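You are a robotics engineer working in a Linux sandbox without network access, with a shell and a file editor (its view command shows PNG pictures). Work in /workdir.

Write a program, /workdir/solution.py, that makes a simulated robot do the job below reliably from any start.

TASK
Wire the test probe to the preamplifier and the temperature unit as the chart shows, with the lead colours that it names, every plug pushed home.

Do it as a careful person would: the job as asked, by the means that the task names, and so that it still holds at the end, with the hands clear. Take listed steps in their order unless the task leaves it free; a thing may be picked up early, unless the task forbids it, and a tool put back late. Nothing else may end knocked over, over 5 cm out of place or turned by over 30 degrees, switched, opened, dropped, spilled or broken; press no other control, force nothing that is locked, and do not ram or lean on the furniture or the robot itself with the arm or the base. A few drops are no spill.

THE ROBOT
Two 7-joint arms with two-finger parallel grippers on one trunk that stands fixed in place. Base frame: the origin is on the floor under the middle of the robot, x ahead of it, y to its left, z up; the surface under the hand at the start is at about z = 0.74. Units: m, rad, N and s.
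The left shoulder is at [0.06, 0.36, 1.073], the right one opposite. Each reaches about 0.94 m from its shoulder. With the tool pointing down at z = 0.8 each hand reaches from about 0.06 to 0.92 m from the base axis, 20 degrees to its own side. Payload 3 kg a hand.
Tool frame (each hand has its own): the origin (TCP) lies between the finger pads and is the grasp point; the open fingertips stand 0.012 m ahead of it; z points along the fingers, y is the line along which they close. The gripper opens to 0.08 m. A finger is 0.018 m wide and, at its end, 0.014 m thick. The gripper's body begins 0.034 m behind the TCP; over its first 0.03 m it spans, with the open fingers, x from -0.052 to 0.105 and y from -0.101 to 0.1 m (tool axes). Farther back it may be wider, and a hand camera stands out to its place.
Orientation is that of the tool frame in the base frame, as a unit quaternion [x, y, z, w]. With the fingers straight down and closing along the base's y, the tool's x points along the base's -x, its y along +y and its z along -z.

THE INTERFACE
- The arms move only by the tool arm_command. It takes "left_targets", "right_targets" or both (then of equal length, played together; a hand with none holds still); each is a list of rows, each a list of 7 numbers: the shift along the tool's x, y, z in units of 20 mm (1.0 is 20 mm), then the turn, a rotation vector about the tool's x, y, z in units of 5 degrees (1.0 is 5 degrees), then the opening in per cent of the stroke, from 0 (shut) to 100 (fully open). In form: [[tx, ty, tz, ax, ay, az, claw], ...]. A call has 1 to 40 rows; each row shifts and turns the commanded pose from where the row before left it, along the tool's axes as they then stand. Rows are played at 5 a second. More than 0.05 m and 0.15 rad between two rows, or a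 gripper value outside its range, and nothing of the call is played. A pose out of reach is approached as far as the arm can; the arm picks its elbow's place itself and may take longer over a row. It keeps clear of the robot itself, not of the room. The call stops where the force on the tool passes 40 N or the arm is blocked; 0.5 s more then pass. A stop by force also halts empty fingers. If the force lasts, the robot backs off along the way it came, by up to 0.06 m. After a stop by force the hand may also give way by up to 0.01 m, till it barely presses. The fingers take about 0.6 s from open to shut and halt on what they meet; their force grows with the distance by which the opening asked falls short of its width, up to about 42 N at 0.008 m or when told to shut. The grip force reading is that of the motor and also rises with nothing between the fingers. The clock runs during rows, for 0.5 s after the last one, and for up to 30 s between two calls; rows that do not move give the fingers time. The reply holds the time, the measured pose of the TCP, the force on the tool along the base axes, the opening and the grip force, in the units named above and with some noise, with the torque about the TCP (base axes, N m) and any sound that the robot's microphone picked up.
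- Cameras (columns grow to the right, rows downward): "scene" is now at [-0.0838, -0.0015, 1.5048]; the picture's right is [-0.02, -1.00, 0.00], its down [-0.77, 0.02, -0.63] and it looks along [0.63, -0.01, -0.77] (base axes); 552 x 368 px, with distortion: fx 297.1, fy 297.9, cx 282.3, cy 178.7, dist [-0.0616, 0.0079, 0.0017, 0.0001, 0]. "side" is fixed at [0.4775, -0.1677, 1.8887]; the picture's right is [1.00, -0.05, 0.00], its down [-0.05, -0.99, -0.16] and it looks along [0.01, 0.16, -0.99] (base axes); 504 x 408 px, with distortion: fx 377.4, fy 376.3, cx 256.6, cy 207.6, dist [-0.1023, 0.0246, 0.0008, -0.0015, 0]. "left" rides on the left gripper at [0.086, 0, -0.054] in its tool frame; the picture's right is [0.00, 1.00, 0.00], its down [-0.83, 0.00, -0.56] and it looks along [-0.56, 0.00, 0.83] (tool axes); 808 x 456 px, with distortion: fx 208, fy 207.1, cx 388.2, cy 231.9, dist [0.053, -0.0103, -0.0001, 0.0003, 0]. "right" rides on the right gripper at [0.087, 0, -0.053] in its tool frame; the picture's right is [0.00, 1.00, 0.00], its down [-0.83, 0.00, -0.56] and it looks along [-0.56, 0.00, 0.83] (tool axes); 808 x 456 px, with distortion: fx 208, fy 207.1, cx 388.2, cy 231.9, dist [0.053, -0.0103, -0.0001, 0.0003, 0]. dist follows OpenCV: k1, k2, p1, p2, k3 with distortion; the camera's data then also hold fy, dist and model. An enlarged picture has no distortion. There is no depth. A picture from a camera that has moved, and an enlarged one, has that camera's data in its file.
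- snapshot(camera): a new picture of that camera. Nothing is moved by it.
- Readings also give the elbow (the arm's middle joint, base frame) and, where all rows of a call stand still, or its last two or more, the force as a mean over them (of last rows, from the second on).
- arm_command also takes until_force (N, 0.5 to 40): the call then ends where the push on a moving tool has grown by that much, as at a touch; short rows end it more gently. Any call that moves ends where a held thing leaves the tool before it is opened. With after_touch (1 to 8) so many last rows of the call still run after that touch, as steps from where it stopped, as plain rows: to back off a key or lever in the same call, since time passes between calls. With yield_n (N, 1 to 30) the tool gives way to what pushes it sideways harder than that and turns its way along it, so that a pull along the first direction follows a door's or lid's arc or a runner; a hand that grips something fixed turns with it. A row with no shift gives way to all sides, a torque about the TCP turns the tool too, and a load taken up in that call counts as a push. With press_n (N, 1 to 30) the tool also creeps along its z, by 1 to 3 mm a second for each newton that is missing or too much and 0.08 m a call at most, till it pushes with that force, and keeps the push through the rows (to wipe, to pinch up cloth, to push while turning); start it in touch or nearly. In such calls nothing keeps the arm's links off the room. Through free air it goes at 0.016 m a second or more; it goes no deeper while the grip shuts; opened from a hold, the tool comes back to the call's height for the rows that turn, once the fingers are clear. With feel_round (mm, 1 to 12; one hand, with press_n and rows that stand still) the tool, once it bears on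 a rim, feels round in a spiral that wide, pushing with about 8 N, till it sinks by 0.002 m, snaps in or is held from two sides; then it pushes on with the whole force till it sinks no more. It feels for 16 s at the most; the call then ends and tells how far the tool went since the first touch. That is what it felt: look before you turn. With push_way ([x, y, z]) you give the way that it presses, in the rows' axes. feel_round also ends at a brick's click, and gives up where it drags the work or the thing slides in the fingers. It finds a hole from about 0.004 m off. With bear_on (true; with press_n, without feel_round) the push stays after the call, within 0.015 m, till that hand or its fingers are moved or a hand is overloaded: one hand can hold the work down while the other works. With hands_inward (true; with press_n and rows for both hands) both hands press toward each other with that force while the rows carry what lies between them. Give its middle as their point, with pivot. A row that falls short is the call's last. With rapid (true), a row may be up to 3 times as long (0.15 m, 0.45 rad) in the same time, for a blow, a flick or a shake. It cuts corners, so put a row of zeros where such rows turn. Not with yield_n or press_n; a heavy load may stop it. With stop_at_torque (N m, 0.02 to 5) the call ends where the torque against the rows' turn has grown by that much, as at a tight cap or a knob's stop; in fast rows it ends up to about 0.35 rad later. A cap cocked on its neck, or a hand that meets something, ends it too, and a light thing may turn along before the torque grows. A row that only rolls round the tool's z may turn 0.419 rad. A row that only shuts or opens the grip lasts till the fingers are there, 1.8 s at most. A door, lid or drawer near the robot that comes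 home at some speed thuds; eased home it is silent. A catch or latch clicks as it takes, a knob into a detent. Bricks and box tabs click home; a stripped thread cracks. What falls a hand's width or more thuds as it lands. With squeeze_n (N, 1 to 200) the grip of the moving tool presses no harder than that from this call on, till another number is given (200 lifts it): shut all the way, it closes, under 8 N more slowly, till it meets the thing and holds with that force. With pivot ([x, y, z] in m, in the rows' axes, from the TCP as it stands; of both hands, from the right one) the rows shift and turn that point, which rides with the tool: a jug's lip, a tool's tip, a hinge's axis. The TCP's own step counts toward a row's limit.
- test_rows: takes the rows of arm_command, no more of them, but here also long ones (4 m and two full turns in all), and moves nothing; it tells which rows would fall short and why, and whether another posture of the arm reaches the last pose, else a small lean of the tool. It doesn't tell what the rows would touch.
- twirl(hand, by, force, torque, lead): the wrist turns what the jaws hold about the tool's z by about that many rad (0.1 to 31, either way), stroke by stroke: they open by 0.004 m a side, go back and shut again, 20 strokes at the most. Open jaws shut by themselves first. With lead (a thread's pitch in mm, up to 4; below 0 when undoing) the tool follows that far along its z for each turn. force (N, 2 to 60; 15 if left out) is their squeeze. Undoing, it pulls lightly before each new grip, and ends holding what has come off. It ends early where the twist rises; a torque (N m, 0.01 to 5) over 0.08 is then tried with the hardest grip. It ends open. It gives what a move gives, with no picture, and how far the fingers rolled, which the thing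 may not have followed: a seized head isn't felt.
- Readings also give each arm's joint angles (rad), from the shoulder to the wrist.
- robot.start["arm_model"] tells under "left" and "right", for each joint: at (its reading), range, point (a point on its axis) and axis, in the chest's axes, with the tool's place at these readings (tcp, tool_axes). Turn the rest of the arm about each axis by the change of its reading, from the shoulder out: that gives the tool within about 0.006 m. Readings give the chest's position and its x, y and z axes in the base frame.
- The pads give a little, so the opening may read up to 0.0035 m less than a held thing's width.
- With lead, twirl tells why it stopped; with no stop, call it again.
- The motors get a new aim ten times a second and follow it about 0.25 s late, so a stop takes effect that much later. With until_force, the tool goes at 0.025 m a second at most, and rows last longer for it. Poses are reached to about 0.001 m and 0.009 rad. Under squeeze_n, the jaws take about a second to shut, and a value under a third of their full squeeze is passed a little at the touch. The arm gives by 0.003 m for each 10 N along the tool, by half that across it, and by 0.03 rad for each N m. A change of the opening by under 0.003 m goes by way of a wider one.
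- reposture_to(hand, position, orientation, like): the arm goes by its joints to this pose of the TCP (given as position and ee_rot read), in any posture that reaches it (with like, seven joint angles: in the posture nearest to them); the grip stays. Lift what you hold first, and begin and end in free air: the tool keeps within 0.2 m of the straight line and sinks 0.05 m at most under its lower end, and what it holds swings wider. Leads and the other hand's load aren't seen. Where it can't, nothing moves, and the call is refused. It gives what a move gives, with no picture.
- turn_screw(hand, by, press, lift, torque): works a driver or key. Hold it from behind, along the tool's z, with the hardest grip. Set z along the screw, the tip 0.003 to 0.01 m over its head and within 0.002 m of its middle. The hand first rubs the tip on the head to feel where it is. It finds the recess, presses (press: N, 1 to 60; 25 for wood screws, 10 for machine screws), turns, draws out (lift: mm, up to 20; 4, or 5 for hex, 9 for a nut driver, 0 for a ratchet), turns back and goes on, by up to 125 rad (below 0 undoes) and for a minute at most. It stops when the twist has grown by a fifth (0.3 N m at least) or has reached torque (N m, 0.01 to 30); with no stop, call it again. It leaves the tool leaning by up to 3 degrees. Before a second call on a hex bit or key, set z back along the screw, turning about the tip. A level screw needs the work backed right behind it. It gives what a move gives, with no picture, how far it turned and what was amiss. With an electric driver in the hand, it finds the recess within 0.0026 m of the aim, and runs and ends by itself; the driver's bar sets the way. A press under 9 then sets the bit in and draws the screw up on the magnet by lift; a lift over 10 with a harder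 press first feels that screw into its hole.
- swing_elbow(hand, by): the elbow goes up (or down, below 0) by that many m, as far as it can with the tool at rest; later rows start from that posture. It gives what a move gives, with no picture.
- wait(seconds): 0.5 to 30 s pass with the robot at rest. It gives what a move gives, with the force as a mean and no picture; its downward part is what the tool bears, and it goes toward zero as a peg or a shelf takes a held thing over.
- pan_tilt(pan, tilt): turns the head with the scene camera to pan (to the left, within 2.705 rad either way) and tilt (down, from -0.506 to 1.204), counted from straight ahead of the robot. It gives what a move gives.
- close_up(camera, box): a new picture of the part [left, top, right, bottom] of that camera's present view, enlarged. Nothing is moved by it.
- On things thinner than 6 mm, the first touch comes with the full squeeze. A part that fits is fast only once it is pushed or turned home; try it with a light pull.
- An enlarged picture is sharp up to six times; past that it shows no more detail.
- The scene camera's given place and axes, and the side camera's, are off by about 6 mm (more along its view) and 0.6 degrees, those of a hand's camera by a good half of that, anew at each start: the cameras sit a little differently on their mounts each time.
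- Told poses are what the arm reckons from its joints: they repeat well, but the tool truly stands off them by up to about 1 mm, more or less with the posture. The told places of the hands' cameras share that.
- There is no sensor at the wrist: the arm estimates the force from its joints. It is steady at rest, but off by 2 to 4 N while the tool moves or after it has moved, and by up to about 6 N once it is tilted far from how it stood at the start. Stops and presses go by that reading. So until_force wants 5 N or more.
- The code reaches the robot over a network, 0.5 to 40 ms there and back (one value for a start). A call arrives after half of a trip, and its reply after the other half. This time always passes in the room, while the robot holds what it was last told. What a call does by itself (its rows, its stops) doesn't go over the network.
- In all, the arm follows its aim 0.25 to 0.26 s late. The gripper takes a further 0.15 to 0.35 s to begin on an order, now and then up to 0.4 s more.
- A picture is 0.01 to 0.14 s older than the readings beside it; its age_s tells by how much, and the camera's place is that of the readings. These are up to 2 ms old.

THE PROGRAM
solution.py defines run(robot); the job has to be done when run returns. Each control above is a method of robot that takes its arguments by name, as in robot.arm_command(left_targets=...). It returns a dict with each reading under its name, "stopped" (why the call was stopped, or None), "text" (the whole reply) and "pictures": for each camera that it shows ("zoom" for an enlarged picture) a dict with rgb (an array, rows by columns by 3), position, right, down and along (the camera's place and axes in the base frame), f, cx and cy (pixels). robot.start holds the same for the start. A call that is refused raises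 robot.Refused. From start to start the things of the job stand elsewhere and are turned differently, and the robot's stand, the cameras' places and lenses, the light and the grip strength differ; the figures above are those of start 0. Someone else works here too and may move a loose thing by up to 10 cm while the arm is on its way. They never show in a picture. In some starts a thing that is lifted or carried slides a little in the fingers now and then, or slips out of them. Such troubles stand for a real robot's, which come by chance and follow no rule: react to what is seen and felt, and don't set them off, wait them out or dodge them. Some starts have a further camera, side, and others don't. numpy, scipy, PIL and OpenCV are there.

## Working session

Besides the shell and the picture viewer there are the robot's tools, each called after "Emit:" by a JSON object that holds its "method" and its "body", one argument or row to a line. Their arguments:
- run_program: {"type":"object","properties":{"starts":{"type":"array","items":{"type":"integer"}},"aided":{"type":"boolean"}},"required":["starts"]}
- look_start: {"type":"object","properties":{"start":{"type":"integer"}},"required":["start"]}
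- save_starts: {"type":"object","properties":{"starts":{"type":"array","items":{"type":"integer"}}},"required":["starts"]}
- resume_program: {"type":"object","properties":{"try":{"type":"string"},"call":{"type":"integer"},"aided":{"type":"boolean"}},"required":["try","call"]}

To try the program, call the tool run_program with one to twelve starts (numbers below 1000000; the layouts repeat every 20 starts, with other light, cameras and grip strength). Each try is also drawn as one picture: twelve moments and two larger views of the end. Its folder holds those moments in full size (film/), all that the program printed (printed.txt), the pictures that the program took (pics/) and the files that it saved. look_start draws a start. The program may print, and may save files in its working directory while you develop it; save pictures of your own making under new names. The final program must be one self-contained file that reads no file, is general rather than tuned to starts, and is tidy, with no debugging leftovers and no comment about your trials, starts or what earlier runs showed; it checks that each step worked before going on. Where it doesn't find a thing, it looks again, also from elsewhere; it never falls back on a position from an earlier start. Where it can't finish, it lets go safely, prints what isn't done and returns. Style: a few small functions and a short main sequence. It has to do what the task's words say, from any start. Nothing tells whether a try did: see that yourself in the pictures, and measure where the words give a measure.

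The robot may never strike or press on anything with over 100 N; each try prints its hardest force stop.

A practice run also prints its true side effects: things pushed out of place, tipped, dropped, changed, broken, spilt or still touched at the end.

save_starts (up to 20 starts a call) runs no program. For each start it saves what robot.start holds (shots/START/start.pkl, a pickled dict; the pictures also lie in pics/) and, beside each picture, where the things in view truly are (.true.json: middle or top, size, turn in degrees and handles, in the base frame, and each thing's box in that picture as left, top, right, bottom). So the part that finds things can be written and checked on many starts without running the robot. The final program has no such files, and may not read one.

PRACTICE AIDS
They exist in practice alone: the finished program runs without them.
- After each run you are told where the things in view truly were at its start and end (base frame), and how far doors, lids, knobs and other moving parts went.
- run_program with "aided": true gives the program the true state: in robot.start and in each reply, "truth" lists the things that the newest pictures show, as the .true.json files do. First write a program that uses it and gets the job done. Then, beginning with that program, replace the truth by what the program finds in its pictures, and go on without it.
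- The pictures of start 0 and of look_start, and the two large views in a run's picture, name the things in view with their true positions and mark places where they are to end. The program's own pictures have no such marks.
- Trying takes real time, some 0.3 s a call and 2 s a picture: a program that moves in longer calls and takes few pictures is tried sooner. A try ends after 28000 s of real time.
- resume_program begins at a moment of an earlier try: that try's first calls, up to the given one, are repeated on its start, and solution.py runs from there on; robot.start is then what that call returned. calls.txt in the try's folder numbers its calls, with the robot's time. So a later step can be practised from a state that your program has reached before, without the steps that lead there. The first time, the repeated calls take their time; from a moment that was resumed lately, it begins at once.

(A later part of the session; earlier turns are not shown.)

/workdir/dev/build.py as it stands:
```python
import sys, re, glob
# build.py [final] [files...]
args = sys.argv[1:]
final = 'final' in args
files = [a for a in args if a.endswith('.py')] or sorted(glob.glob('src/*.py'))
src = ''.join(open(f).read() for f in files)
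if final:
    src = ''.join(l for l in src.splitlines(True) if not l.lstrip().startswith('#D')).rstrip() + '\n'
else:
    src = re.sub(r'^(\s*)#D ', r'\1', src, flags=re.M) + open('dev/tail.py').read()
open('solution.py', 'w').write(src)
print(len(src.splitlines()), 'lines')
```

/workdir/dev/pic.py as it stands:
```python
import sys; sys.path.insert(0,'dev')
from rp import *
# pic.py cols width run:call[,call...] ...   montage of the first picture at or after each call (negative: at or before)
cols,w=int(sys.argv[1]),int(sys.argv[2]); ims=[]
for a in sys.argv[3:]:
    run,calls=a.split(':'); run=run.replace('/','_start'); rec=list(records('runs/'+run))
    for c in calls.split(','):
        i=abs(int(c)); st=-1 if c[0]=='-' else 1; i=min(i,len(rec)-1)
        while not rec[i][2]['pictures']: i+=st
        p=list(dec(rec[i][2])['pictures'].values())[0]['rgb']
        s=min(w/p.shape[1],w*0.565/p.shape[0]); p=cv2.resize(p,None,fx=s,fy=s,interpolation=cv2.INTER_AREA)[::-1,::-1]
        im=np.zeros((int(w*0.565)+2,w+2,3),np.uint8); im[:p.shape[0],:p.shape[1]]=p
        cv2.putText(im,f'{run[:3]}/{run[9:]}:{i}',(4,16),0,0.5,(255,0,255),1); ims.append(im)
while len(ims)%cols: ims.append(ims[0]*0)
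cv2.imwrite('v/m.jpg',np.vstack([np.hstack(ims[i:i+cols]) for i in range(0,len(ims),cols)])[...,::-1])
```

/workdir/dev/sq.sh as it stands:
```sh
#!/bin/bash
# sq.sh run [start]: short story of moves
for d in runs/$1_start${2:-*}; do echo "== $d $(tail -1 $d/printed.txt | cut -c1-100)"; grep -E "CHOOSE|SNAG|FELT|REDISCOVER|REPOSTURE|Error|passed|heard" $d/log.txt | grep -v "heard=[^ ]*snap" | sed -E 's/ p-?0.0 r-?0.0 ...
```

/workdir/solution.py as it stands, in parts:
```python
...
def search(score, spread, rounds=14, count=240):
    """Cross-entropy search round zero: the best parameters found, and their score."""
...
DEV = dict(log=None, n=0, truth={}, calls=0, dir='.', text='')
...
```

```bash
cd /workdir && dev/sq.sh 030 55 | grep -v REPO; grep -n NUDGE runs/030_start5[59]/log.txt; source dev/sh.fn; W=210 sh 030_start55 40 90
```

```text
== runs/030_start55 wired 18 moves 6 snags
[62]    t=77.7 r (0.570 -0.381 0.803 y-35.0 p25.5 r-0.6) w=0.0 stopped in row 2 (right hand): the force on the tool passed its lim
[94]    t=113.4 r (0.584 -0.398 0.805 y-31.3 p25.6 r-0.2) w=0.012 stopped in row 2 (right hand): the force on the tool passed its 
[121]    t=143.5 r (0.591 -0.409 0.804 y-26.3 p25.6 r-0.3) w=0.0 stopped in row 2 (right hand): the force on the tool passed its l
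[145] CHOOSE -1.443 right plug red (0.493 -0.081 y-1.4) (0.577 -0.220)
[199] CHOOSE -8.061 right LONG red (0.395 -0.409 y-68.3) skew -30 (0.642 -0.340)
[249] CHOOSE -0.007 left plug blue (0.423 0.070 y-12.9) (0.564 0.081)
[306] CHOOSE -9.027 right plug blue (0.469 -0.051 y-25.4) (0.572 -0.121)
[356] CHOOSE 0.069 right plug yellow (0.467 -0.152 y5.0) (0.574 -0.170)
[413] CHOOSE -8.796 left plug yellow (0.411 0.050 y52.5) clutter 0.003 (0.565 0.132)
[419] SNAG another lead is in the way of the fingers
[433] CHOOSE -5.097 left plug yellow (0.410 0.051 y52.7) skew 15 clutter 0.037 (0.565 0.132)
[439] SNAG another lead is in the way of the fingers
[453] CHOOSE -4.209 right cable0.125 yellow (0.331 -0.045 y43.9) clutter 0.037 None
[483] CHOOSE -4.164 left plug yellow (0.450 0.042 y19.6) skew 15 clutter 0.074 (0.565 0.132)
[489] SNAG another lead is in the way of the fingers
[503] CHOOSE -2.805 left plug yellow (0.451 0.042 y18.2) skew 30 clutter 0.052 (0.565 0.132)
[509] SNAG another lead is in the way of the fingers
[523] CHOOSE -2.052 right RESTART yellow (0.560 -0.172) clutter 0.037 (0.575 -0.171 0.784 y3.7)
[531]    t=820.2 r (0.530 -0.173 0.792 y4.0 p23.3 r0.1) w=0.014  heard=pop
[575] CHOOSE -4.431 left plug yellow (0.349 -0.131 y-164.7) skew 30 clutter 0.003 (0.565 0.132)
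[581] SNAG the plug is no longer there
[605] CHOOSE -1.435 left plug yellow (0.404 -0.102 y-160.9) skew -15 clutter 0.046 (0.565 0.132)
[611] SNAG another lead is in the way of the fingers
[625] CHOOSE 0.283 right plug green (0.461 -0.464 y33.0) (0.568 -0.070)
[682] CHOOSE -9.016 left plug green (0.399 0.088 y41.0) (0.562 0.032)
[734] CHOOSE 2.447 right RESTART yellow (0.560 -0.172) clutter 0.132 (0.574 -0.171 0.785 y3.6)
[742]    t=1188.1 r (0.530 -0.174 0.792 y3.5 p23.2 r-0.1) w=0.015  heard=pop
[786] CHOOSE -0.693 left cable0.055 yellow (0.432 0.064 0.744 y28.8) None
[816] CHOOSE -3.594 left plug yellow (0.490 0.142 y17.0) skew -30 (0.563 0.132)
runs/030_start55/log.txt:62:[73] NUDGE (0.6129 -0.3395 0.7852 y-35.7 p-0.0 r0.0) (0.6174 -0.3508 0.7850 y-31.4 p-0.0 r0.0) 0.001
runs/030_start55/log.txt:89:[102] NUDGE (0.6178 -0.3501 0.7854 y-31.4 p-0.0 r0.0) (0.6232 -0.3622 0.7847 y-26.7 p-0.0 r0.0) 0.0025
runs/030_start55/log.txt:116:[131] NUDGE (0.6234 -0.3614 0.7851 y-26.7 p-0.0 r0.0) (0.6296 -0.3732 0.7854 y-21.8 p-0.0 r0.0) 0.0049
runs/030_start59/log.txt:62:[73] NUDGE (0.7285 -0.3506 0.7847 y-22.9 p-0.0 r0.0) (0.7303 -0.3553 0.7846 y-21.2 p-0.0 r0.0) 0.0047
[41] t=50.9 r (0.4207 -0.4300 1.1007 y0.1 p-0.1 r0.1) F=[ 0.4 -0.7 -0.6] w=0.08 q=[-1.1, -0.8, 0.8, 2.5, 0.6, 1.3, -0.7] 
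[43] t=54.3 l (0.5352 0.1065 1.2196 y-0.1 p24.8 r0.0) F=[0.6 0.6 0.2] w=0.08 q=[0.4, -0.3, 0.1, 2.1, -0.2, 0.9, 0.6] 
[46] t=57.6 l (0.4209 0.4300 1.0998 y-0.1 p-0.2 r-0.0) F=[-0.3 0.6 0.7] w=0.08 q=[0.2, -0.6, -0.4, 2.6, -0.2, 1.2, 0.0] 
[46] name green 3 1.9701 1.7994
[46] name green 4 1.9256 1.3515
[46] name yellow 1 1.9612 1.7764
[46] name yellow 6 1.942 1.6567
[46] name red 8 1.9485 1.4885
[46] name red 7 1.9238 1.5096
[46] name blue 2 1.9606 1.6745
[46] name blue 5 1.9643 1.3697
[48] t=60.4 r (0.5518 -0.2970 0.9033 y-35.9 p22.8 r-0.4) F=[-2.4 -1.8 0.7] w=0.08 q=[-1.4, -0.9, 1.7, 2.5, 1.2, 0.6, 0.1] 
[50] t=62.2 r (0.5592 -0.3719 0.8720 y-35.5 p26.1 r-0.4) F=[-0.9 1.1 0.9] w=0.0 q=[-1.6, -0.9, 1.9, 2.5, 1.4, 0.4, -0.2] 
[51] t=65.7 r (0.5595 -0.3722 0.7970 y-35.5 p26.1 r-0.4) F=[-2. 0.7 -0.5] w=0.0 q=[-1.8, -1.0, 2.1, 2.4, 1.7, 0.4, -0.4] 
[52] t=66.8 r (0.5610 -0.3729 0.7972 y-35.5 p26.1 r-0.4) F=[-0.4 1.4 -0.7] w=0.0 q=[-1.8, -1.0, 2.1, 2.4, 1.7, 0.4, -0.4] 
[53] t=67.9 r (0.5625 -0.3743 0.7985 y-35.5 p26.1 r-0.4) F=[-1.5 0.8 0.3] w=0.0 q=[-1.8, -1.0, 2.1, 2.4, 1.7, 0.4, -0.4] 
[54] t=69.0 r (0.5643 -0.3758 0.7995 y-35.5 p26.1 r-0.4) F=[-3. 0.9 0.3] w=0.0 q=[-1.8, -1.0, 2.1, 2.4, 1.7, 0.4, -0.4] 
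[55] t=70.1 r (0.5658 -0.3763 0.8002 y-35.5 p26.1 r-0.4) F=[-0.8 0.5 -0.1] w=0.0 q=[-1.8, -1.0, 2.1, 2.4, 1.7, 0.4, -0.4] 
[56] t=71.2 r (0.5675 -0.3779 0.8011 y-35.5 p26.1 r-0.4) F=[0.1 0.8 0.1] w=0.0 q=[-1.8, -1.0, 2.1, 2.3, 1.7, 0.4, -0.4] 
[57] t=72.4 r (0.5680 -0.3784 0.8010 y-35.5 p26.0 r-0.4) F=[-3.5 2.7 -0.9] w=0.0 q=[-1.8, -1.0, 2.1, 2.3, 1.7, 0.4, -0.4] 
[58] t=73.5 r (0.5686 -0.3778 0.8019 y-35.4 p25.8 r-0.4) F=[-8.4 5.8 -0.3] w=0.0 q=[-1.8, -1.0, 2.1, 2.3, 1.7, 0.4, -0.4] 
[59] t=74.6 r (0.5688 -0.3776 0.8020 y-35.4 p25.6 r-0.5) F=[-11.3 8. -0.4] w=0.0 q=[-1.8, -1.0, 2.1, 2.3, 1.7, 0.4, -0.4] 
[60] t=75.7 r (0.5697 -0.3796 0.8026 y-35.4 p25.6 r-0.5) F=[-15.4 7.2 0.1] w=0.0 q=[-1.8, -1.0, 2.1, 2.3, 1.7, 0.4, -0.4] 
[61] t=76.8 r (0.5705 -0.3812 0.8033 y-35.2 p25.6 r-0.6) F=[-15.7 5.6 -0.9] w=0.0 q=[-1.8, -1.0, 2.1, 2.3, 1.7, 0.4, -0.4] 
[62] t=77.7 r (0.5708 -0.3817 0.8033 y-35.0 p25.5 r-0.6) F=[-3.4 0.5 0.8] w=0.0 q=[-1.8, -1.0, 2.1, 2.3, 1.7, 0.4, -0.4] stopped in row 2 (right hand): the force on the tool passed its limit at 40 N (the readin
[63] t=78.8 r (0.5709 -0.3817 0.8033 y-35.1 p25.4 r-0.6) F=[-7.4 1.3 0.6] w=0.0 q=[-1.8, -1.0, 2.1, 2.3, 1.7, 0.4, -0.4] 
[64] t=79.9 r (0.5710 -0.3817 0.8034 y-34.8 p25.2 r-0.7) F=[-13.5 5.2 -0.1] w=0.0 q=[-1.8, -1.0, 2.1, 2.3, 1.7, 0.4, -0.4] 
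[65] t=81.0 r (0.5721 -0.3834 0.8038 y-34.6 p25.0 r-0.8) F=[-16.1 5.2 -2.8] w=0.0 q=[-1.8, -1.0, 2.1, 2.3, 1.7, 0.4, -0.4] 
[66] t=82.1 r (0.5736 -0.3845 0.8042 y-34.6 p25.0 r-0.8) F=[-16.2 4.1 -2.6] w=0.0 q=[-1.8, -1.0, 2.1, 2.3, 1.6, 0.4, -0.4] 
[67] t=83.2 r (0.5750 -0.3855 0.8049 y-34.7 p25.0 r-0.9) F=[-15.4 3.8 -4.8] w=0.0 q=[-1.9, -1.0, 2.1, 2.3, 1.6, 0.4, -0.4] 
[68] t=84.3 r (0.5776 -0.3877 0.8056 y-34.7 p25.0 r-0.9) F=[-12.8 2.6 -3.9] w=0.0 q=[-1.9, -1.0, 2.1, 2.3, 1.6, 0.4, -0.4] 
[69] t=85.5 r (0.5782 -0.3885 0.8055 y-34.7 p24.9 r-1.0) F=[-13. 3.5 -5.4] w=0.0 q=[-1.9, -1.0, 2.1, 2.3, 1.6, 0.4, -0.4] 
[70] t=87.2 r (0.5597 -0.3704 0.8720 y-36.0 p25.8 r0.1) F=[ 0. 1.2 -0.1] w=0.0 q=[-1.6, -0.9, 1.9, 2.5, 1.4, 0.4, -0.2] 
[72] t=88.3 r (0.5524 -0.2952 0.9029 y-36.1 p23.1 r-0.1) F=[-0.2 -0.6 1. ] w=0.0 q=[-1.4, -0.9, 1.7, 2.5, 1.2, 0.6, 0.1] 
[73] NUDGE (0.6129 -0.3395 0.7852 y-35.7 p-0.0 r0.0) (0.6174 -0.3508 0.7850 y-31.4 p-0.0 r0.0) 0.001
[75] t=90.6 r (0.4199 -0.4289 1.0994 y-0.1 p0.1 r-0.1) F=[-0.9 -1.6 -0.8] w=0.08 q=[-1.1, -0.8, 0.7, 2.5, 0.5, 1.3, -0.7] 
[77] t=92.7 r (0.5537 -0.3112 0.9029 y-31.6 p22.9 r-0.3) F=[-0.6 0.3 0.1] w=0.08 q=[-1.5, -0.8, 1.8, 2.5, 1.2, 0.5, -0.0] 
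[79] t=94.5 r (0.5677 -0.3845 0.8721 y-31.6 p26.2 r0.1) F=[-1.6 -0.2 0.3] w=0.0 q=[-1.8, -0.8, 2.0, 2.4, 1.4, 0.3, -0.4] 
[80] t=98.0 r (0.5677 -0.3844 0.7968 y-31.6 p26.2 r0.1) F=[-1.5 -0.6 0.5] w=0.0 q=[-1.9, -0.9, 2.2, 2.3, 1.8, 0.3, -0.6] 
[81] t=99.1 r (0.5693 -0.3855 0.7976 y-31.6 p26.2 r-0.0) F=[-1.5 -0.3 1.1] w=0.0 q=[-1.9, -0.9, 2.2, 2.3, 1.8, 0.3, -0.6] 
[82] t=100.2 r (0.5712 -0.3861 0.7988 y-31.6 p26.2 r0.1) F=[-1.8 0. -0.7] w=0.0 q=[-1.9, -0.9, 2.2, 2.3, 1.8, 0.3, -0.6] 
[83] t=101.3 r (0.5729 -0.3877 0.7997 y-31.6 p26.2 r0.1) F=[-1.6 0.5 0.1] w=0.0 q=[-2.0, -0.9, 2.2, 2.3, 1.8, 0.3, -0.6] 
[84] t=102.5 r (0.5738 -0.3889 0.7997 y-31.6 p26.2 r0.1) F=[-0.3 1.8 -0.7] w=0.0 q=[-2.0, -0.9, 2.2, 2.3, 1.7, 0.3, -0.6] 
[85] t=103.6 r (0.5758 -0.3898 0.8008 y-31.6 p26.2 r-0.0) F=[-0.4 0. 0. ] w=0.0 q=[-2.0, -0.9, 2.2, 2.3, 1.7, 0.3, -0.6] 
[86] t=104.7 r (0.5777 -0.3903 0.8016 y-31.6 p26.2 r0.1) F=[ 0.1 -0.2 0.1] w=0.0 q=[-2.0, -0.9, 2.2, 2.3, 1.7, 0.3, -0.6] 
[87] t=105.8 r (0.5780 -0.3907 0.8017 y-31.5 p26.1 r0.2) F=[-5.5 3.4 0.1] w=0.0 q=[-2.0, -0.9, 2.2, 2.3, 1.7, 0.3, -0.6] 
[88] t=106.9 r (0.5780 -0.3907 0.8019 y-31.6 p25.9 r0.0) F=[-8.5 5.6 -1.9] w=0.0 q=[-2.0, -0.9, 2.2, 2.3, 1.7, 0.3, -0.6] 
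[89] t=108.0 r (0.5788 -0.3921 0.8027 y-31.5 p25.8 r0.1) F=[-15. 5.8 -1. ] w=0.0 q=[-2.0, -0.9, 2.2, 2.3, 1.7, 0.3, -0.6] 
[90] t=109.2 r (0.5802 -0.3938 0.8033 y-31.3 p25.8 r-0.1) F=[-14.2 3.5 -2.7] w=0.0 q=[-2.0, -0.9, 2.2, 2.3, 1.7, 0.3, -0.6] 
```

View /workdir/runs/030_start55/film.png

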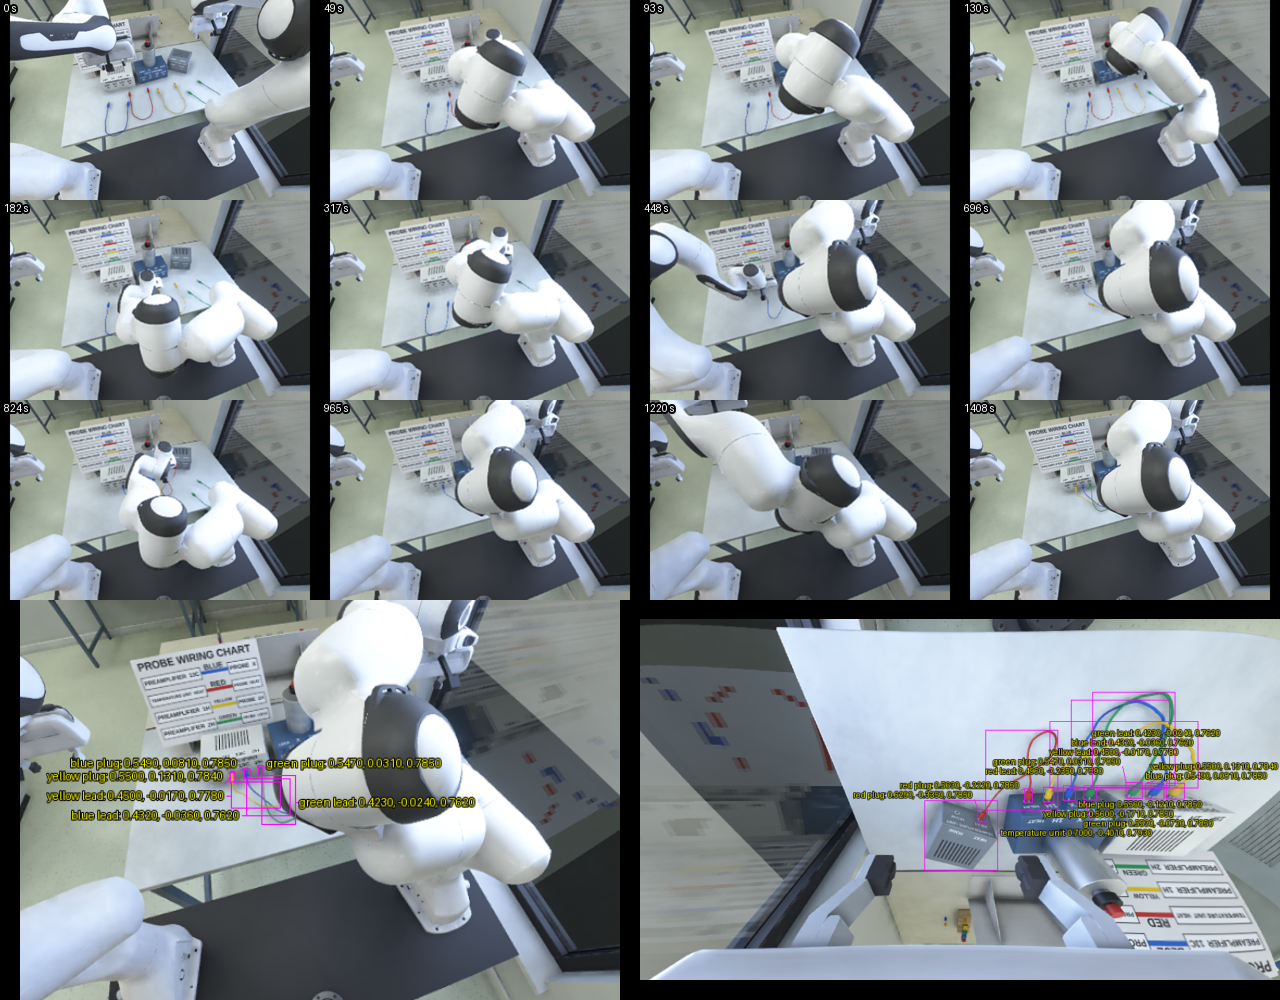

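```bash
cd /workdir && source dev/sh.fn; sh 030_start55 562 612 | grep -E "SURVEY|CHOOSE|SNAG|CLUTTER|MEASURE|PLACE|LAID"; python3 dev/pic.py 2 700 030_start55:-571,-566,579,585,590,609
```

```text
[573] SURVEY g(0.3648 -0.3758 0.7480 y22.6 ) g(0.4602 -0.4650 0.7480 y32.7 ) y(0.3493 -0.1319 0.7480 y-164.7 ) 64
[575] CHOOSE -4.4311 left plug yellow (0.3493 -0.1319 0.7480 y-164.7 p-0.0 r0.0) skew 30 clutter 0.0031 (0.5658 0.1323 0.7857 y-2.0 p-0.0 r0.0)
[579] CLUTTER 0.0
[581] SNAG the plug is no longer there
[593] SURVEY g(0.3661 -0.3752 0.7480 y22.7 ) g(0.4616 -0.4644 0.7480 y32.4 ) 21
[603] SURVEY g(0.3659 -0.3751 0.7480 y22.8 ) g(0.4614 -0.4642 0.7480 y33.1 ) y(0.4048 -0.1024 0.7480 y-160.9 ) 47
[605] CHOOSE -1.435 left plug yellow (0.4048 -0.1024 0.7480 y-160.9 p-0.0 r0.0) skew -15 clutter 0.0463 (0.5658 0.1323 0.7857 y-2.0 p-0.0 r0.0)
[609] CLUTTER 0.071
[611] SNAG another lead is in the way of the fingers
```

View /workdir/v/m.jpg

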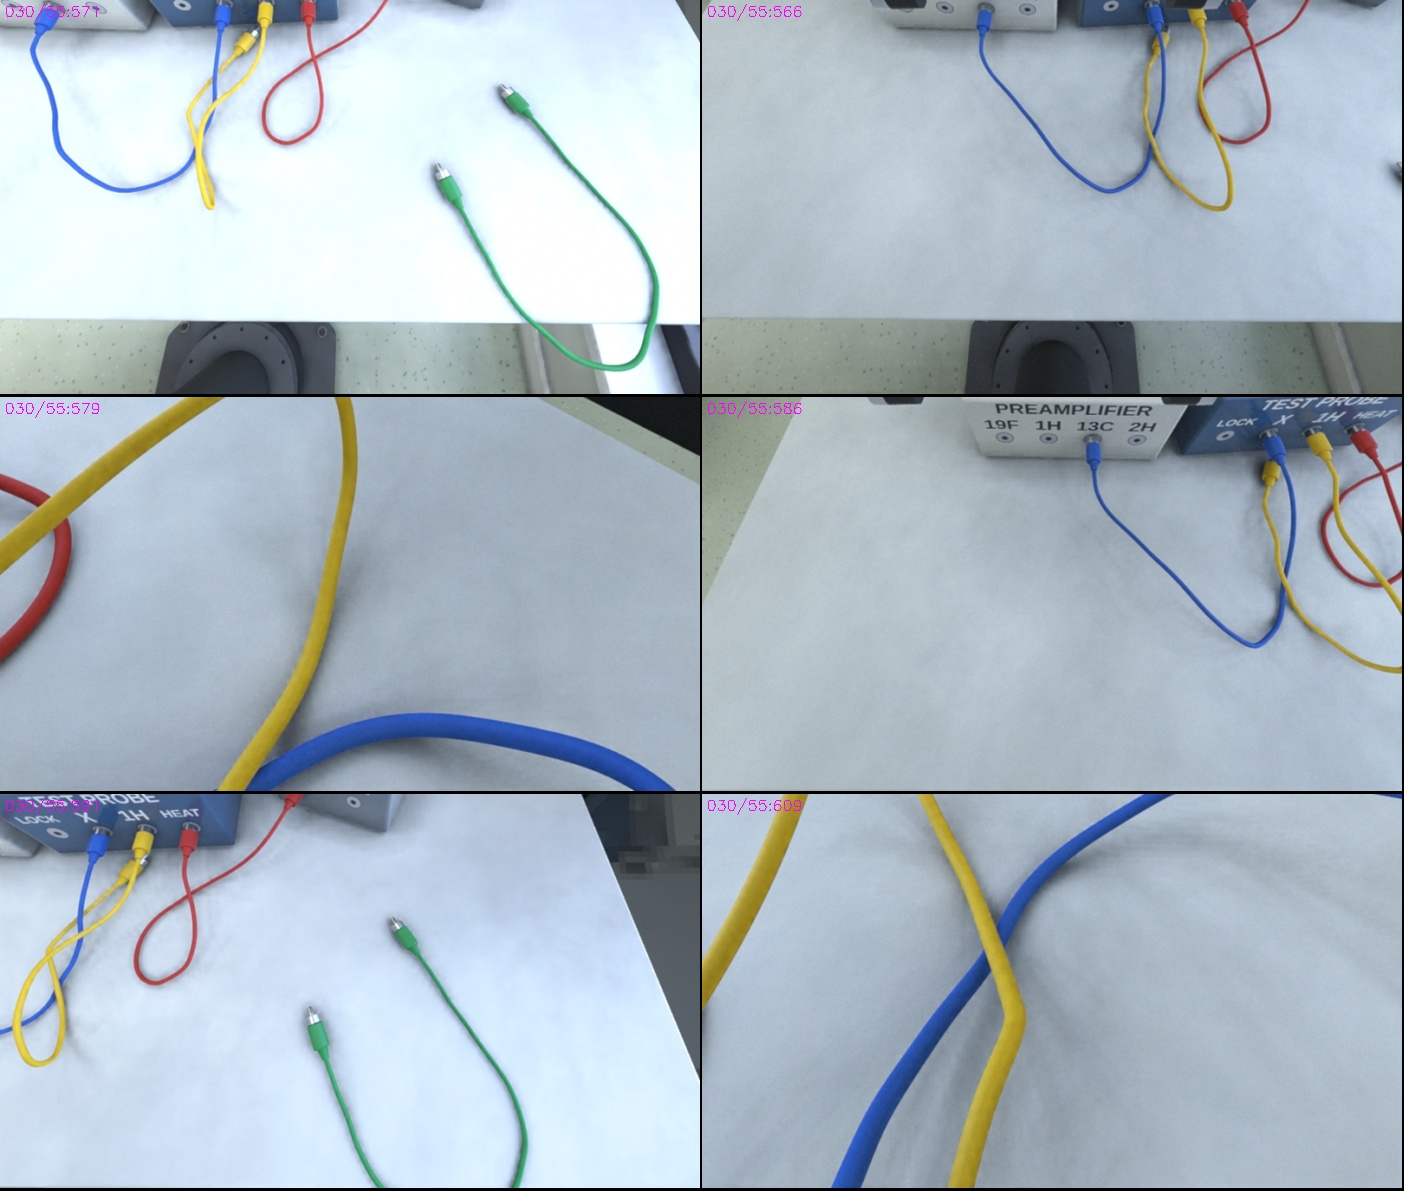

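```bash
cd /workdir && source dev/sh.fn; W=150 sh 030_start55 519 548; W=150 sh 030_start55 730 752; python3 dev/pic.py 2 700 030_start55:-412,-452,-482,-522,-733,-785
```

```text
[521] t=803.2 r (0.4199 -0.4301 1.0997 y0.0 p-0.0 r-0.3) F=[ 0.2 1. -1.2] w=0.0798 q=[-1.3, -1.0, 0.9, 2.5, 0.7, 1.5, -0.9] 
[521] SURVEY g(0.3660 -0.3759 0.7480 y22.4 ) g(0.4616 -0.4650 0.7480 y32.6 ) y(0.4529 0.0401 0.7480 y20.0 ) 70
[522] PLACE yellow (0.4349 -0.0486 0.7480 y0.0 p-0.0 r0.0) 1.3357
[523] CHOOSE -2.0521 right RESTART yellow (0.5601 -0.1722 0.7849 y3.7 p-0.0 r0.0) skew 0.0 clutter 0.037 (0.5751 -0.1712 0.7849 y3.7 p-0.0 r0.0)
[525] t=809.1 r (0.5010 -0.1765 0.9026 y3.7 p22.8 r-0.2) F=[-2.6 0.5 0.3] w=0.0798 q=[-1.0, -1.2, 1.6, 2.6, 1.7, 0.9, -0.6] 
[526] SEATED yellow (-0.0013 -0.0000 0.0000 y-0.1 p-0.0 r0.0) 0.4426 no truth
[527] t=811.8 r (0.5409 -0.1744 0.8713 y3.5 p22.7 r-0.1) F=[-2. 0.5 0. ] w=0.0262 q=[-1.2, -1.3, 1.7, 2.4, 1.7, 0.9, -0.6] 
[528] t=815.5 r (0.5492 -0.1744 0.7926 y3.5 p22.7 r-0.1) F=[-1.5 0.3 0.2] w=0.0262 q=[-1.3, -1.3, 1.9, 2.3, 1.9, 0.8, -0.7] 
[529] t=816.2 r (0.5498 -0.1724 0.7928 y4.0 p23.3 r0.1) F=[-1.3 -0.5 0.6] w=0.0262 q=[-1.3, -1.3, 1.9, 2.3, 1.9, 0.8, -0.7] 
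[530] t=817.7 r (0.5498 -0.1725 0.7928 y3.8 p23.3 r0.1) F=[-0.5 0.2 0.4] w=0.0145 q=[-1.3, -1.3, 1.9, 2.3, 1.9, 0.8, -0.7] 
[531] t=820.2 r (0.5306 -0.1737 0.7929 y4.0 p23.3 r0.1) F=[-1. 0.1 0.8] w=0.0145 q=[-1.3, -1.3, 1.9, 2.4, 2.0, 0.8, -0.7] heard=pop
[532] t=823.9 r (0.5304 -0.1738 0.8721 y4.0 p23.3 r0.1) F=[-1.5 0.7 -1.4] w=0.0145 q=[-1.2, -1.2, 1.7, 2.5, 1.7, 0.9, -0.7] 
[533] t=840.4 r (0.5513 -0.1739 1.2696 y0.1 p23.1 r-0.1) F=[-1.6 -0.9 -0.3] w=0.0145 q=[-1.2, -1.0, 1.0, 2.0, 0.9, 1.5, -0.3] 
[534] t=846.0 r (0.5257 -0.0499 1.2701 y0.1 p23.1 r-0.1) F=[-1.9 -0.5 -0.9] w=0.0145 q=[-1.2, -1.1, 1.0, 1.8, 1.0, 1.5, -0.1] 
[535] t=848.9 r (0.5257 -0.0504 1.2103 y0.1 p23.1 r-0.1) F=[-0.8 1.1 0.7] w=0.015 q=[-1.1, -1.2, 1.1, 2.0, 1.1, 1.4, -0.1] 
[536] t=856.4 r (0.4007 -0.0498 1.0910 y0.1 p23.1 r-0.1) F=[-0.9 1. -1.1] w=0.015 q=[-0.7, -1.4, 1.1, 2.4, 1.2, 1.3, -0.0] 
[537] t=862.3 r (0.4002 -0.1120 0.9699 y-0.3 p23.1 r-0.0) F=[-1.2 -0.2 0. ] w=0.015 q=[-0.6, -1.4, 1.4, 2.7, 1.4, 1.1, -0.2] 
[537] LAID 
[538] t=868.3 r (0.4999 -0.1777 0.9037 y3.7 p22.8 r-0.3) F=[-1.5 1. 1.2] w=0.0147 q=[-1.0, -1.3, 1.6, 2.6, 1.7, 1.0, -0.6] 
[540] t=870.8 r (0.5282 -0.1749 0.8721 y3.7 p22.8 r-0.2) F=[-1.8 -0.4 1.7] w=0.0147 q=[-1.2, -1.3, 1.7, 2.5, 1.8, 1.0, -0.6] 
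[541] t=874.2 r (0.5290 -0.1757 0.8011 y3.7 p22.8 r-0.3) F=[-0.9 0.6 1.5] w=0.0147 q=[-1.2, -1.4, 1.9, 2.4, 1.9, 0.9, -0.7] 
[542] t=875.8 r (0.5286 -0.1733 0.7924 y3.5 p22.9 r0.2) F=[-1.1 0.4 0.6] w=0.0147 q=[-1.2, -1.4, 1.9, 2.4, 2.0, 0.9, -0.7] 
[543] SIGHT (-0.0000 0.0000 -0.0000 y0.0 p1.0 r0.0) 1.4384 true in hand no truth
[543] STANCE (0.5508 -0.1722 0.7925 y3.6 p23.0 r0.0) 0.0063
[544] t=876.8 r (0.5331 -0.1733 0.7922 y3.5 p22.9 r0.2) F=[-2.5 -0.3 -0.5] w=0.0147 q=[-1.2, -1.4, 1.9, 2.4, 2.0, 0.9, -0.7] 
[545] t=877.5 r (0.5334 -0.1737 0.7924 y3.5 p23.4 r0.1) F=[-1.6 -0.6 0.4] w=0.0147 q=[-1.2, -1.4, 1.9, 2.4, 2.0, 0.9, -0.7] 
[546] t=878.6 r (0.5360 -0.1733 0.7927 y3.5 p23.4 r0.1) F=[-2.3 -0.3 0.1] w=0.0147 q=[-1.2, -1.4, 1.9, 2.4, 2.0, 0.9, -0.7] 
[547] t=879.7 r (0.5382 -0.1729 0.7927 y3.5 p23.4 r0.1) F=[-0.9 -0.1 -0.7] w=0.0147 q=[-1.2, -1.4, 1.9, 2.4, 2.0, 0.9, -0.7] 
[548] t=880.8 r (0.5403 -0.1727 0.7928 y3.4 p23.4 r0.1) F=[-1.2 -0.3 -1.1] w=0.0147 q=[-1.3, -1.4, 1.9, 2.4, 2.0, 0.9, -0.7] 

[732] t=1173.4 r (0.4217 -0.4296 1.1008 y0.3 p-0.3 r0.0) F=[ 1.3 -0.4 -0.6] w=0.0796 q=[-1.3, -1.0, 0.9, 2.5, 0.7, 1.4, -0.8] 
[732] SURVEY y(0.5469 -0.1270 0.7480 y0.8 ) 31
[733] PLACE yellow (0.4331 0.1164 0.7480 y0.0 p-0.0 r0.0) 1.6037
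[734] CHOOSE 2.4478 right RESTART yellow (0.5600 -0.1721 0.7856 y3.6 p-0.0 r0.0) skew 0.0 clutter 0.1327 (0.5749 -0.1712 0.7856 y3.6 p-0.0 r0.0)
[736] t=1177.5 r (0.5002 -0.1760 0.9029 y3.5 p22.7 r-0.1) F=[-2.4 -0.3 0.1] w=0.0796 q=[-1.1, -1.1, 1.7, 2.6, 1.6, 0.8, -0.6] 
[737] SEATED yellow (-0.0007 0.0002 0.0000 y-0.4 p-0.0 r0.0) 0.4453 no truth
[738] t=1179.4 r (0.5410 -0.1730 0.8718 y3.5 p22.6 r-0.0) F=[-1. -0.7 0.2] w=0.0255 q=[-1.2, -1.1, 1.8, 2.4, 1.7, 0.8, -0.6] 
[739] t=1183.2 r (0.5503 -0.1725 0.7927 y3.5 p22.6 r-0.0) F=[-1.3 0.1 0.1] w=0.0255 q=[-1.4, -1.2, 2.0, 2.3, 1.9, 0.7, -0.7] 
[740] t=1183.9 r (0.5501 -0.1724 0.7927 y3.5 p23.0 r-0.1) F=[-1.5 -0.9 0.2] w=0.0255 q=[-1.4, -1.2, 2.0, 2.3, 1.9, 0.7, -0.7] 
[741] t=1185.4 r (0.5500 -0.1721 0.7927 y3.5 p23.0 r-0.1) F=[-2.1 0.4 -0.3] w=0.0145 q=[-1.4, -1.2, 2.0, 2.3, 1.9, 0.7, -0.7] 
[742] t=1188.1 r (0.5301 -0.1743 0.7927 y3.5 p23.2 r-0.1) F=[-0.7 0.3 -0.6] w=0.015 q=[-1.3, -1.2, 2.0, 2.4, 1.9, 0.7, -0.7] heard=pop
[743] t=1191.8 r (0.5298 -0.1739 0.8710 y3.5 p23.2 r-0.1) F=[ 0.3 0.2 -0.7] w=0.015 q=[-1.2, -1.1, 1.8, 2.5, 1.7, 0.8, -0.7] 
[744] t=1208.2 r (0.5525 -0.1726 1.2697 y0.1 p22.8 r-0.1) F=[-0.9 -0.1 -1.6] w=0.0147 q=[-1.2, -1.0, 1.0, 2.0, 0.9, 1.4, -0.3] 
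[745] t=1220.5 r (0.5240 0.1167 1.2689 y0.1 p23.0 r-0.1) F=[-0.8 0.3 0.2] w=0.0147 q=[-1.3, -1.0, 1.3, 1.4, 1.0, 1.6, 0.3] 
[746] t=1223.4 r (0.5237 0.1163 1.2098 y0.1 p23.0 r-0.1) F=[-1.7 0.3 -0.2] w=0.0147 q=[-1.2, -1.1, 1.3, 1.5, 1.0, 1.5, 0.3] 
[747] t=1230.8 r (0.4009 0.1157 1.0901 y0.1 p23.0 r-0.1) F=[0. 0.4 1.3] w=0.0147 q=[-0.8, -1.3, 1.3, 2.0, 1.1, 1.3, 0.3] 
[748] t=1238.9 r (0.4003 -0.0284 0.9704 y0.1 p22.8 r-0.1) F=[-1. 1.8 0. ] w=0.0147 q=[-0.6, -1.3, 1.5, 2.5, 1.3, 1.0, 0.0] 
[748] LAID 
[749] t=1247.0 r (0.5009 -0.1760 0.9035 y3.7 p22.8 r0.1) F=[-1.4 0.5 0.5] w=0.0147 q=[-1.0, -1.2, 1.6, 2.6, 1.7, 0.9, -0.6] 
[751] t=1249.6 r (0.5291 -0.1739 0.8712 y3.8 p22.8 r0.0) F=[-0.6 -1. -0.6] w=0.0147 q=[-1.2, -1.3, 1.7, 2.5, 1.7, 0.9, -0.6] 
[752] t=1253.0 r (0.5289 -0.1736 0.8003 y3.8 p22.8 r0.0) F=[-0.6 0.6 0.3] w=0.0147 q=[-1.3, -1.3, 1.9, 2.4, 1.9, 0.8, -0.7] 
```

View /workdir/v/m.jpg

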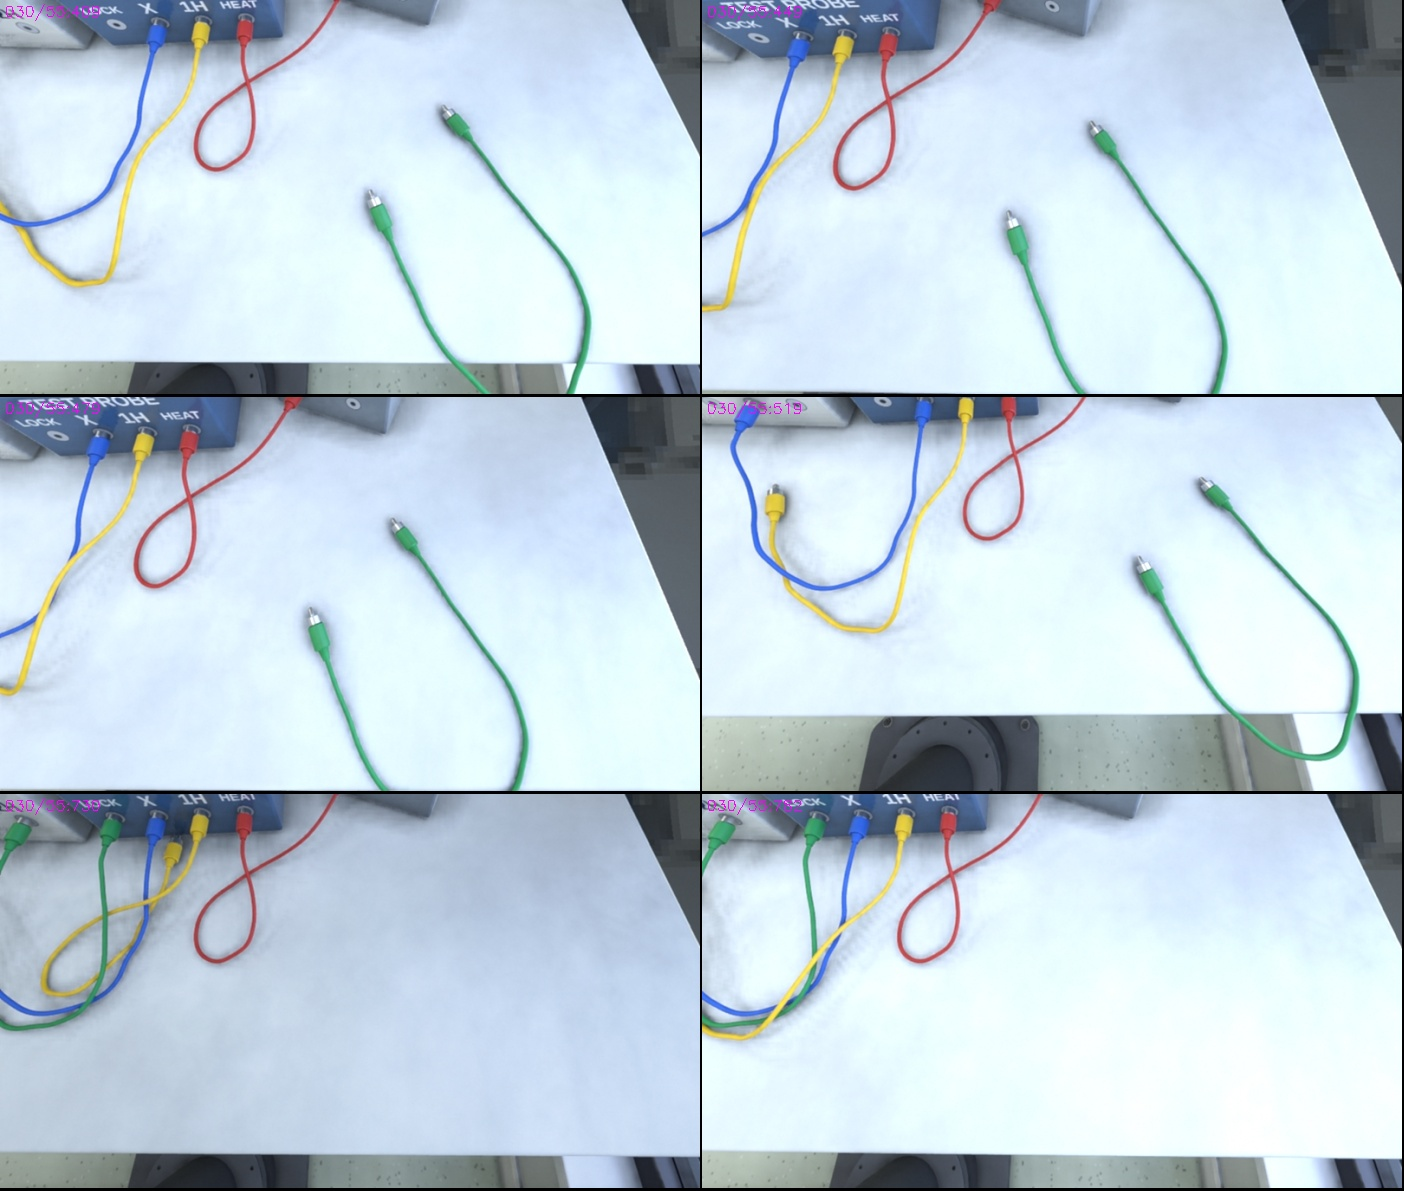

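```bash
cd /workdir && python3 dev/build.py final && python3 - <<'EOF'
import ast, re, collections
src = open('solution.py').read()
tree = ast.parse(src)
names = collections.Counter(n.id for n in ast.walk(tree) if isinstance(n, ast.Name) and isinstance(n.ctx, ast.Load))
attrs = collections.Counter(n.attr for n in ast.walk(tree) if isinstance(n, ast.Attribute) and isinstance(n.ctx, ast.Load))
for node in tree.body:
    defs = []
    if isinstance(node, (ast.FunctionDef, ast.ClassDef)): defs = [node.name]
    elif isinstance(node, ast.Assign): defs = [n.id for t in node.targets for n in ast.walk(t) if isinstance(n, ast.Name)]
    elif isinstance(node, (ast.Import, ast.ImportFrom)): defs = [a.asname or a.name for a in node.names]
    for d in defs:
        if not names[d]: print('unused', d)
    if isinstance(node, ast.ClassDef):
        for m in node.body:
            if isinstance(m, ast.FunctionDef) and not attrs[m.name] and not m.name.startswith('__'): print('unused method', node.name, m.name)
            if isinstance(m, ast.AnnAssign) and not attrs[m.target.id]: print('unused field', node.name, m.target.id)
funcs = [n for n in ast.walk(tree) if isinstance(n, ast.FunctionDef)]
for f in funcs:
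    stored = {n.id for n in ast.walk(f) if isinstance(n, ast.Name) and isinstance(n.ctx, ast.Store)} | {a.arg for a in f.args.args}
    loaded = {n.id for n in ast.walk(f) if isinstance(n, ast.Name) and isinstance(n.ctx, ast.Load)}
    if stored - loaded - {'_', 'self'}: print('unused local', f.name, stored - loaded - {'_', 'self'})
print(len(funcs), 'functions; longest', sorted(((f.end_lineno - f.lineno + 1, f.name) for f in funcs), reverse=True)[:8])
print('long lines', [(i + 1, len(l)) for i, l in enumerate(src.splitlines()) if len(l) > 120])
print([l for l in src.splitlines() if re.search(r'\b(open\(|truth|DEV|log\(|print|pickle|#D|start [0-9]|trial run|earlier)', l)])
EOF
```

```text
1255 lines
unused run
122 functions; longest [(28, 'plug_in'), (28, 'free_place'), (24, 'look_down'), (23, 'pick'), (23, 'align'), (21, 'calibrate'), (20, 'push_home'), (20, 'choose')]
long lines [(284, 123), (450, 122), (525, 122), (720, 126), (872, 128), (882, 122), (915, 130), (956, 122), (1093, 123), (1106, 121), (1177, 122)]
['        """The sockets and the pieces of print on the face, as (y, z, picture)."""', '    """The words in one line of print, dark on light or light on dark."""', '    shade = np.log(cv2.GaussianBlur(grey, (0, 0), 0.8) + 20)', '        raise Snag("a line of print is blank")', '    shade = cv2.GaussianBlur(np.log(view.tint(socket.colour) + 0.08), (0, 0), 1)', '        print("Not done:", snag)']
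```

```bash
cd /workdir && awk 'length > 120 {print FILENAME": "FNR": "$0}' src/*.py | grep -v "#D"
```

```text
src/a_core.py: 286:                    - view.sample(light, place(seen, points - gap * ways)) for gap in (0.0003, 0.001, 0.002, 0.004)).mean(1)
src/b_boxes.py: 160:             found += find_sockets(hand.look(lattice([x + 0.06, x + 0.38], hand.pose[1, 3] + [-0.27, 0.27], [0.76, 0.81])))
src/c_chart.py: 39:         if 30 < height < width / 2 and abs(cv2.contourArea(outline, oriented=True) / cv2.contourArea(corners) + 1) < 0.15:
src/e_plan.py: 41:             solids += [(middle, (BOX_DEPTH / 2, BOX_WIDTH[box.count] / 2, BOX_TOP - SOCKET_Z)), (middle, (0.042, 0.04, 0.24))]
src/e_plan.py: 194:                     yield risk + strain(hand, grasp.pose) + strain(hand, socket.pose @ frame(-HOME) @ grip), hand, grasp, socket
src/e_plan.py: 204:         risk = doubt + trouble(bench, grasp) + sum(move.colour == grasp.colour and move.slack > 0 for move in bench.moves)
src/e_plan.py: 237:         crowd = sum(view.sample(view.tint(other), place(pose, ground)[None])[0] > 0.25 for other in HUES if other != grasp.colour)
src/e_plan.py: 279:         landings = [free_place(bench, hand, grasp, spot(goal.pose), spot(end[-1])) for goal in goals if goal is not first]
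src/f_do.py: 139:     rise, pitch = (seen - doubt * np.clip(seen, -error, error) for seen, error in ((tip[2, 3], 0.0012), (slope(tip), 2.5)))
src/f_do.py: 153:             hand.play([hand.goal] * 2, press_n=9, feel_round=5, push_way=(axis @ hand.goal[:3, :3] * hand.FLIP).tolist())
src/f_do.py: 229:     """Turn a socket's box by a few degrees, by pushing the far end of its face back and a little up with shut fingers."""
```

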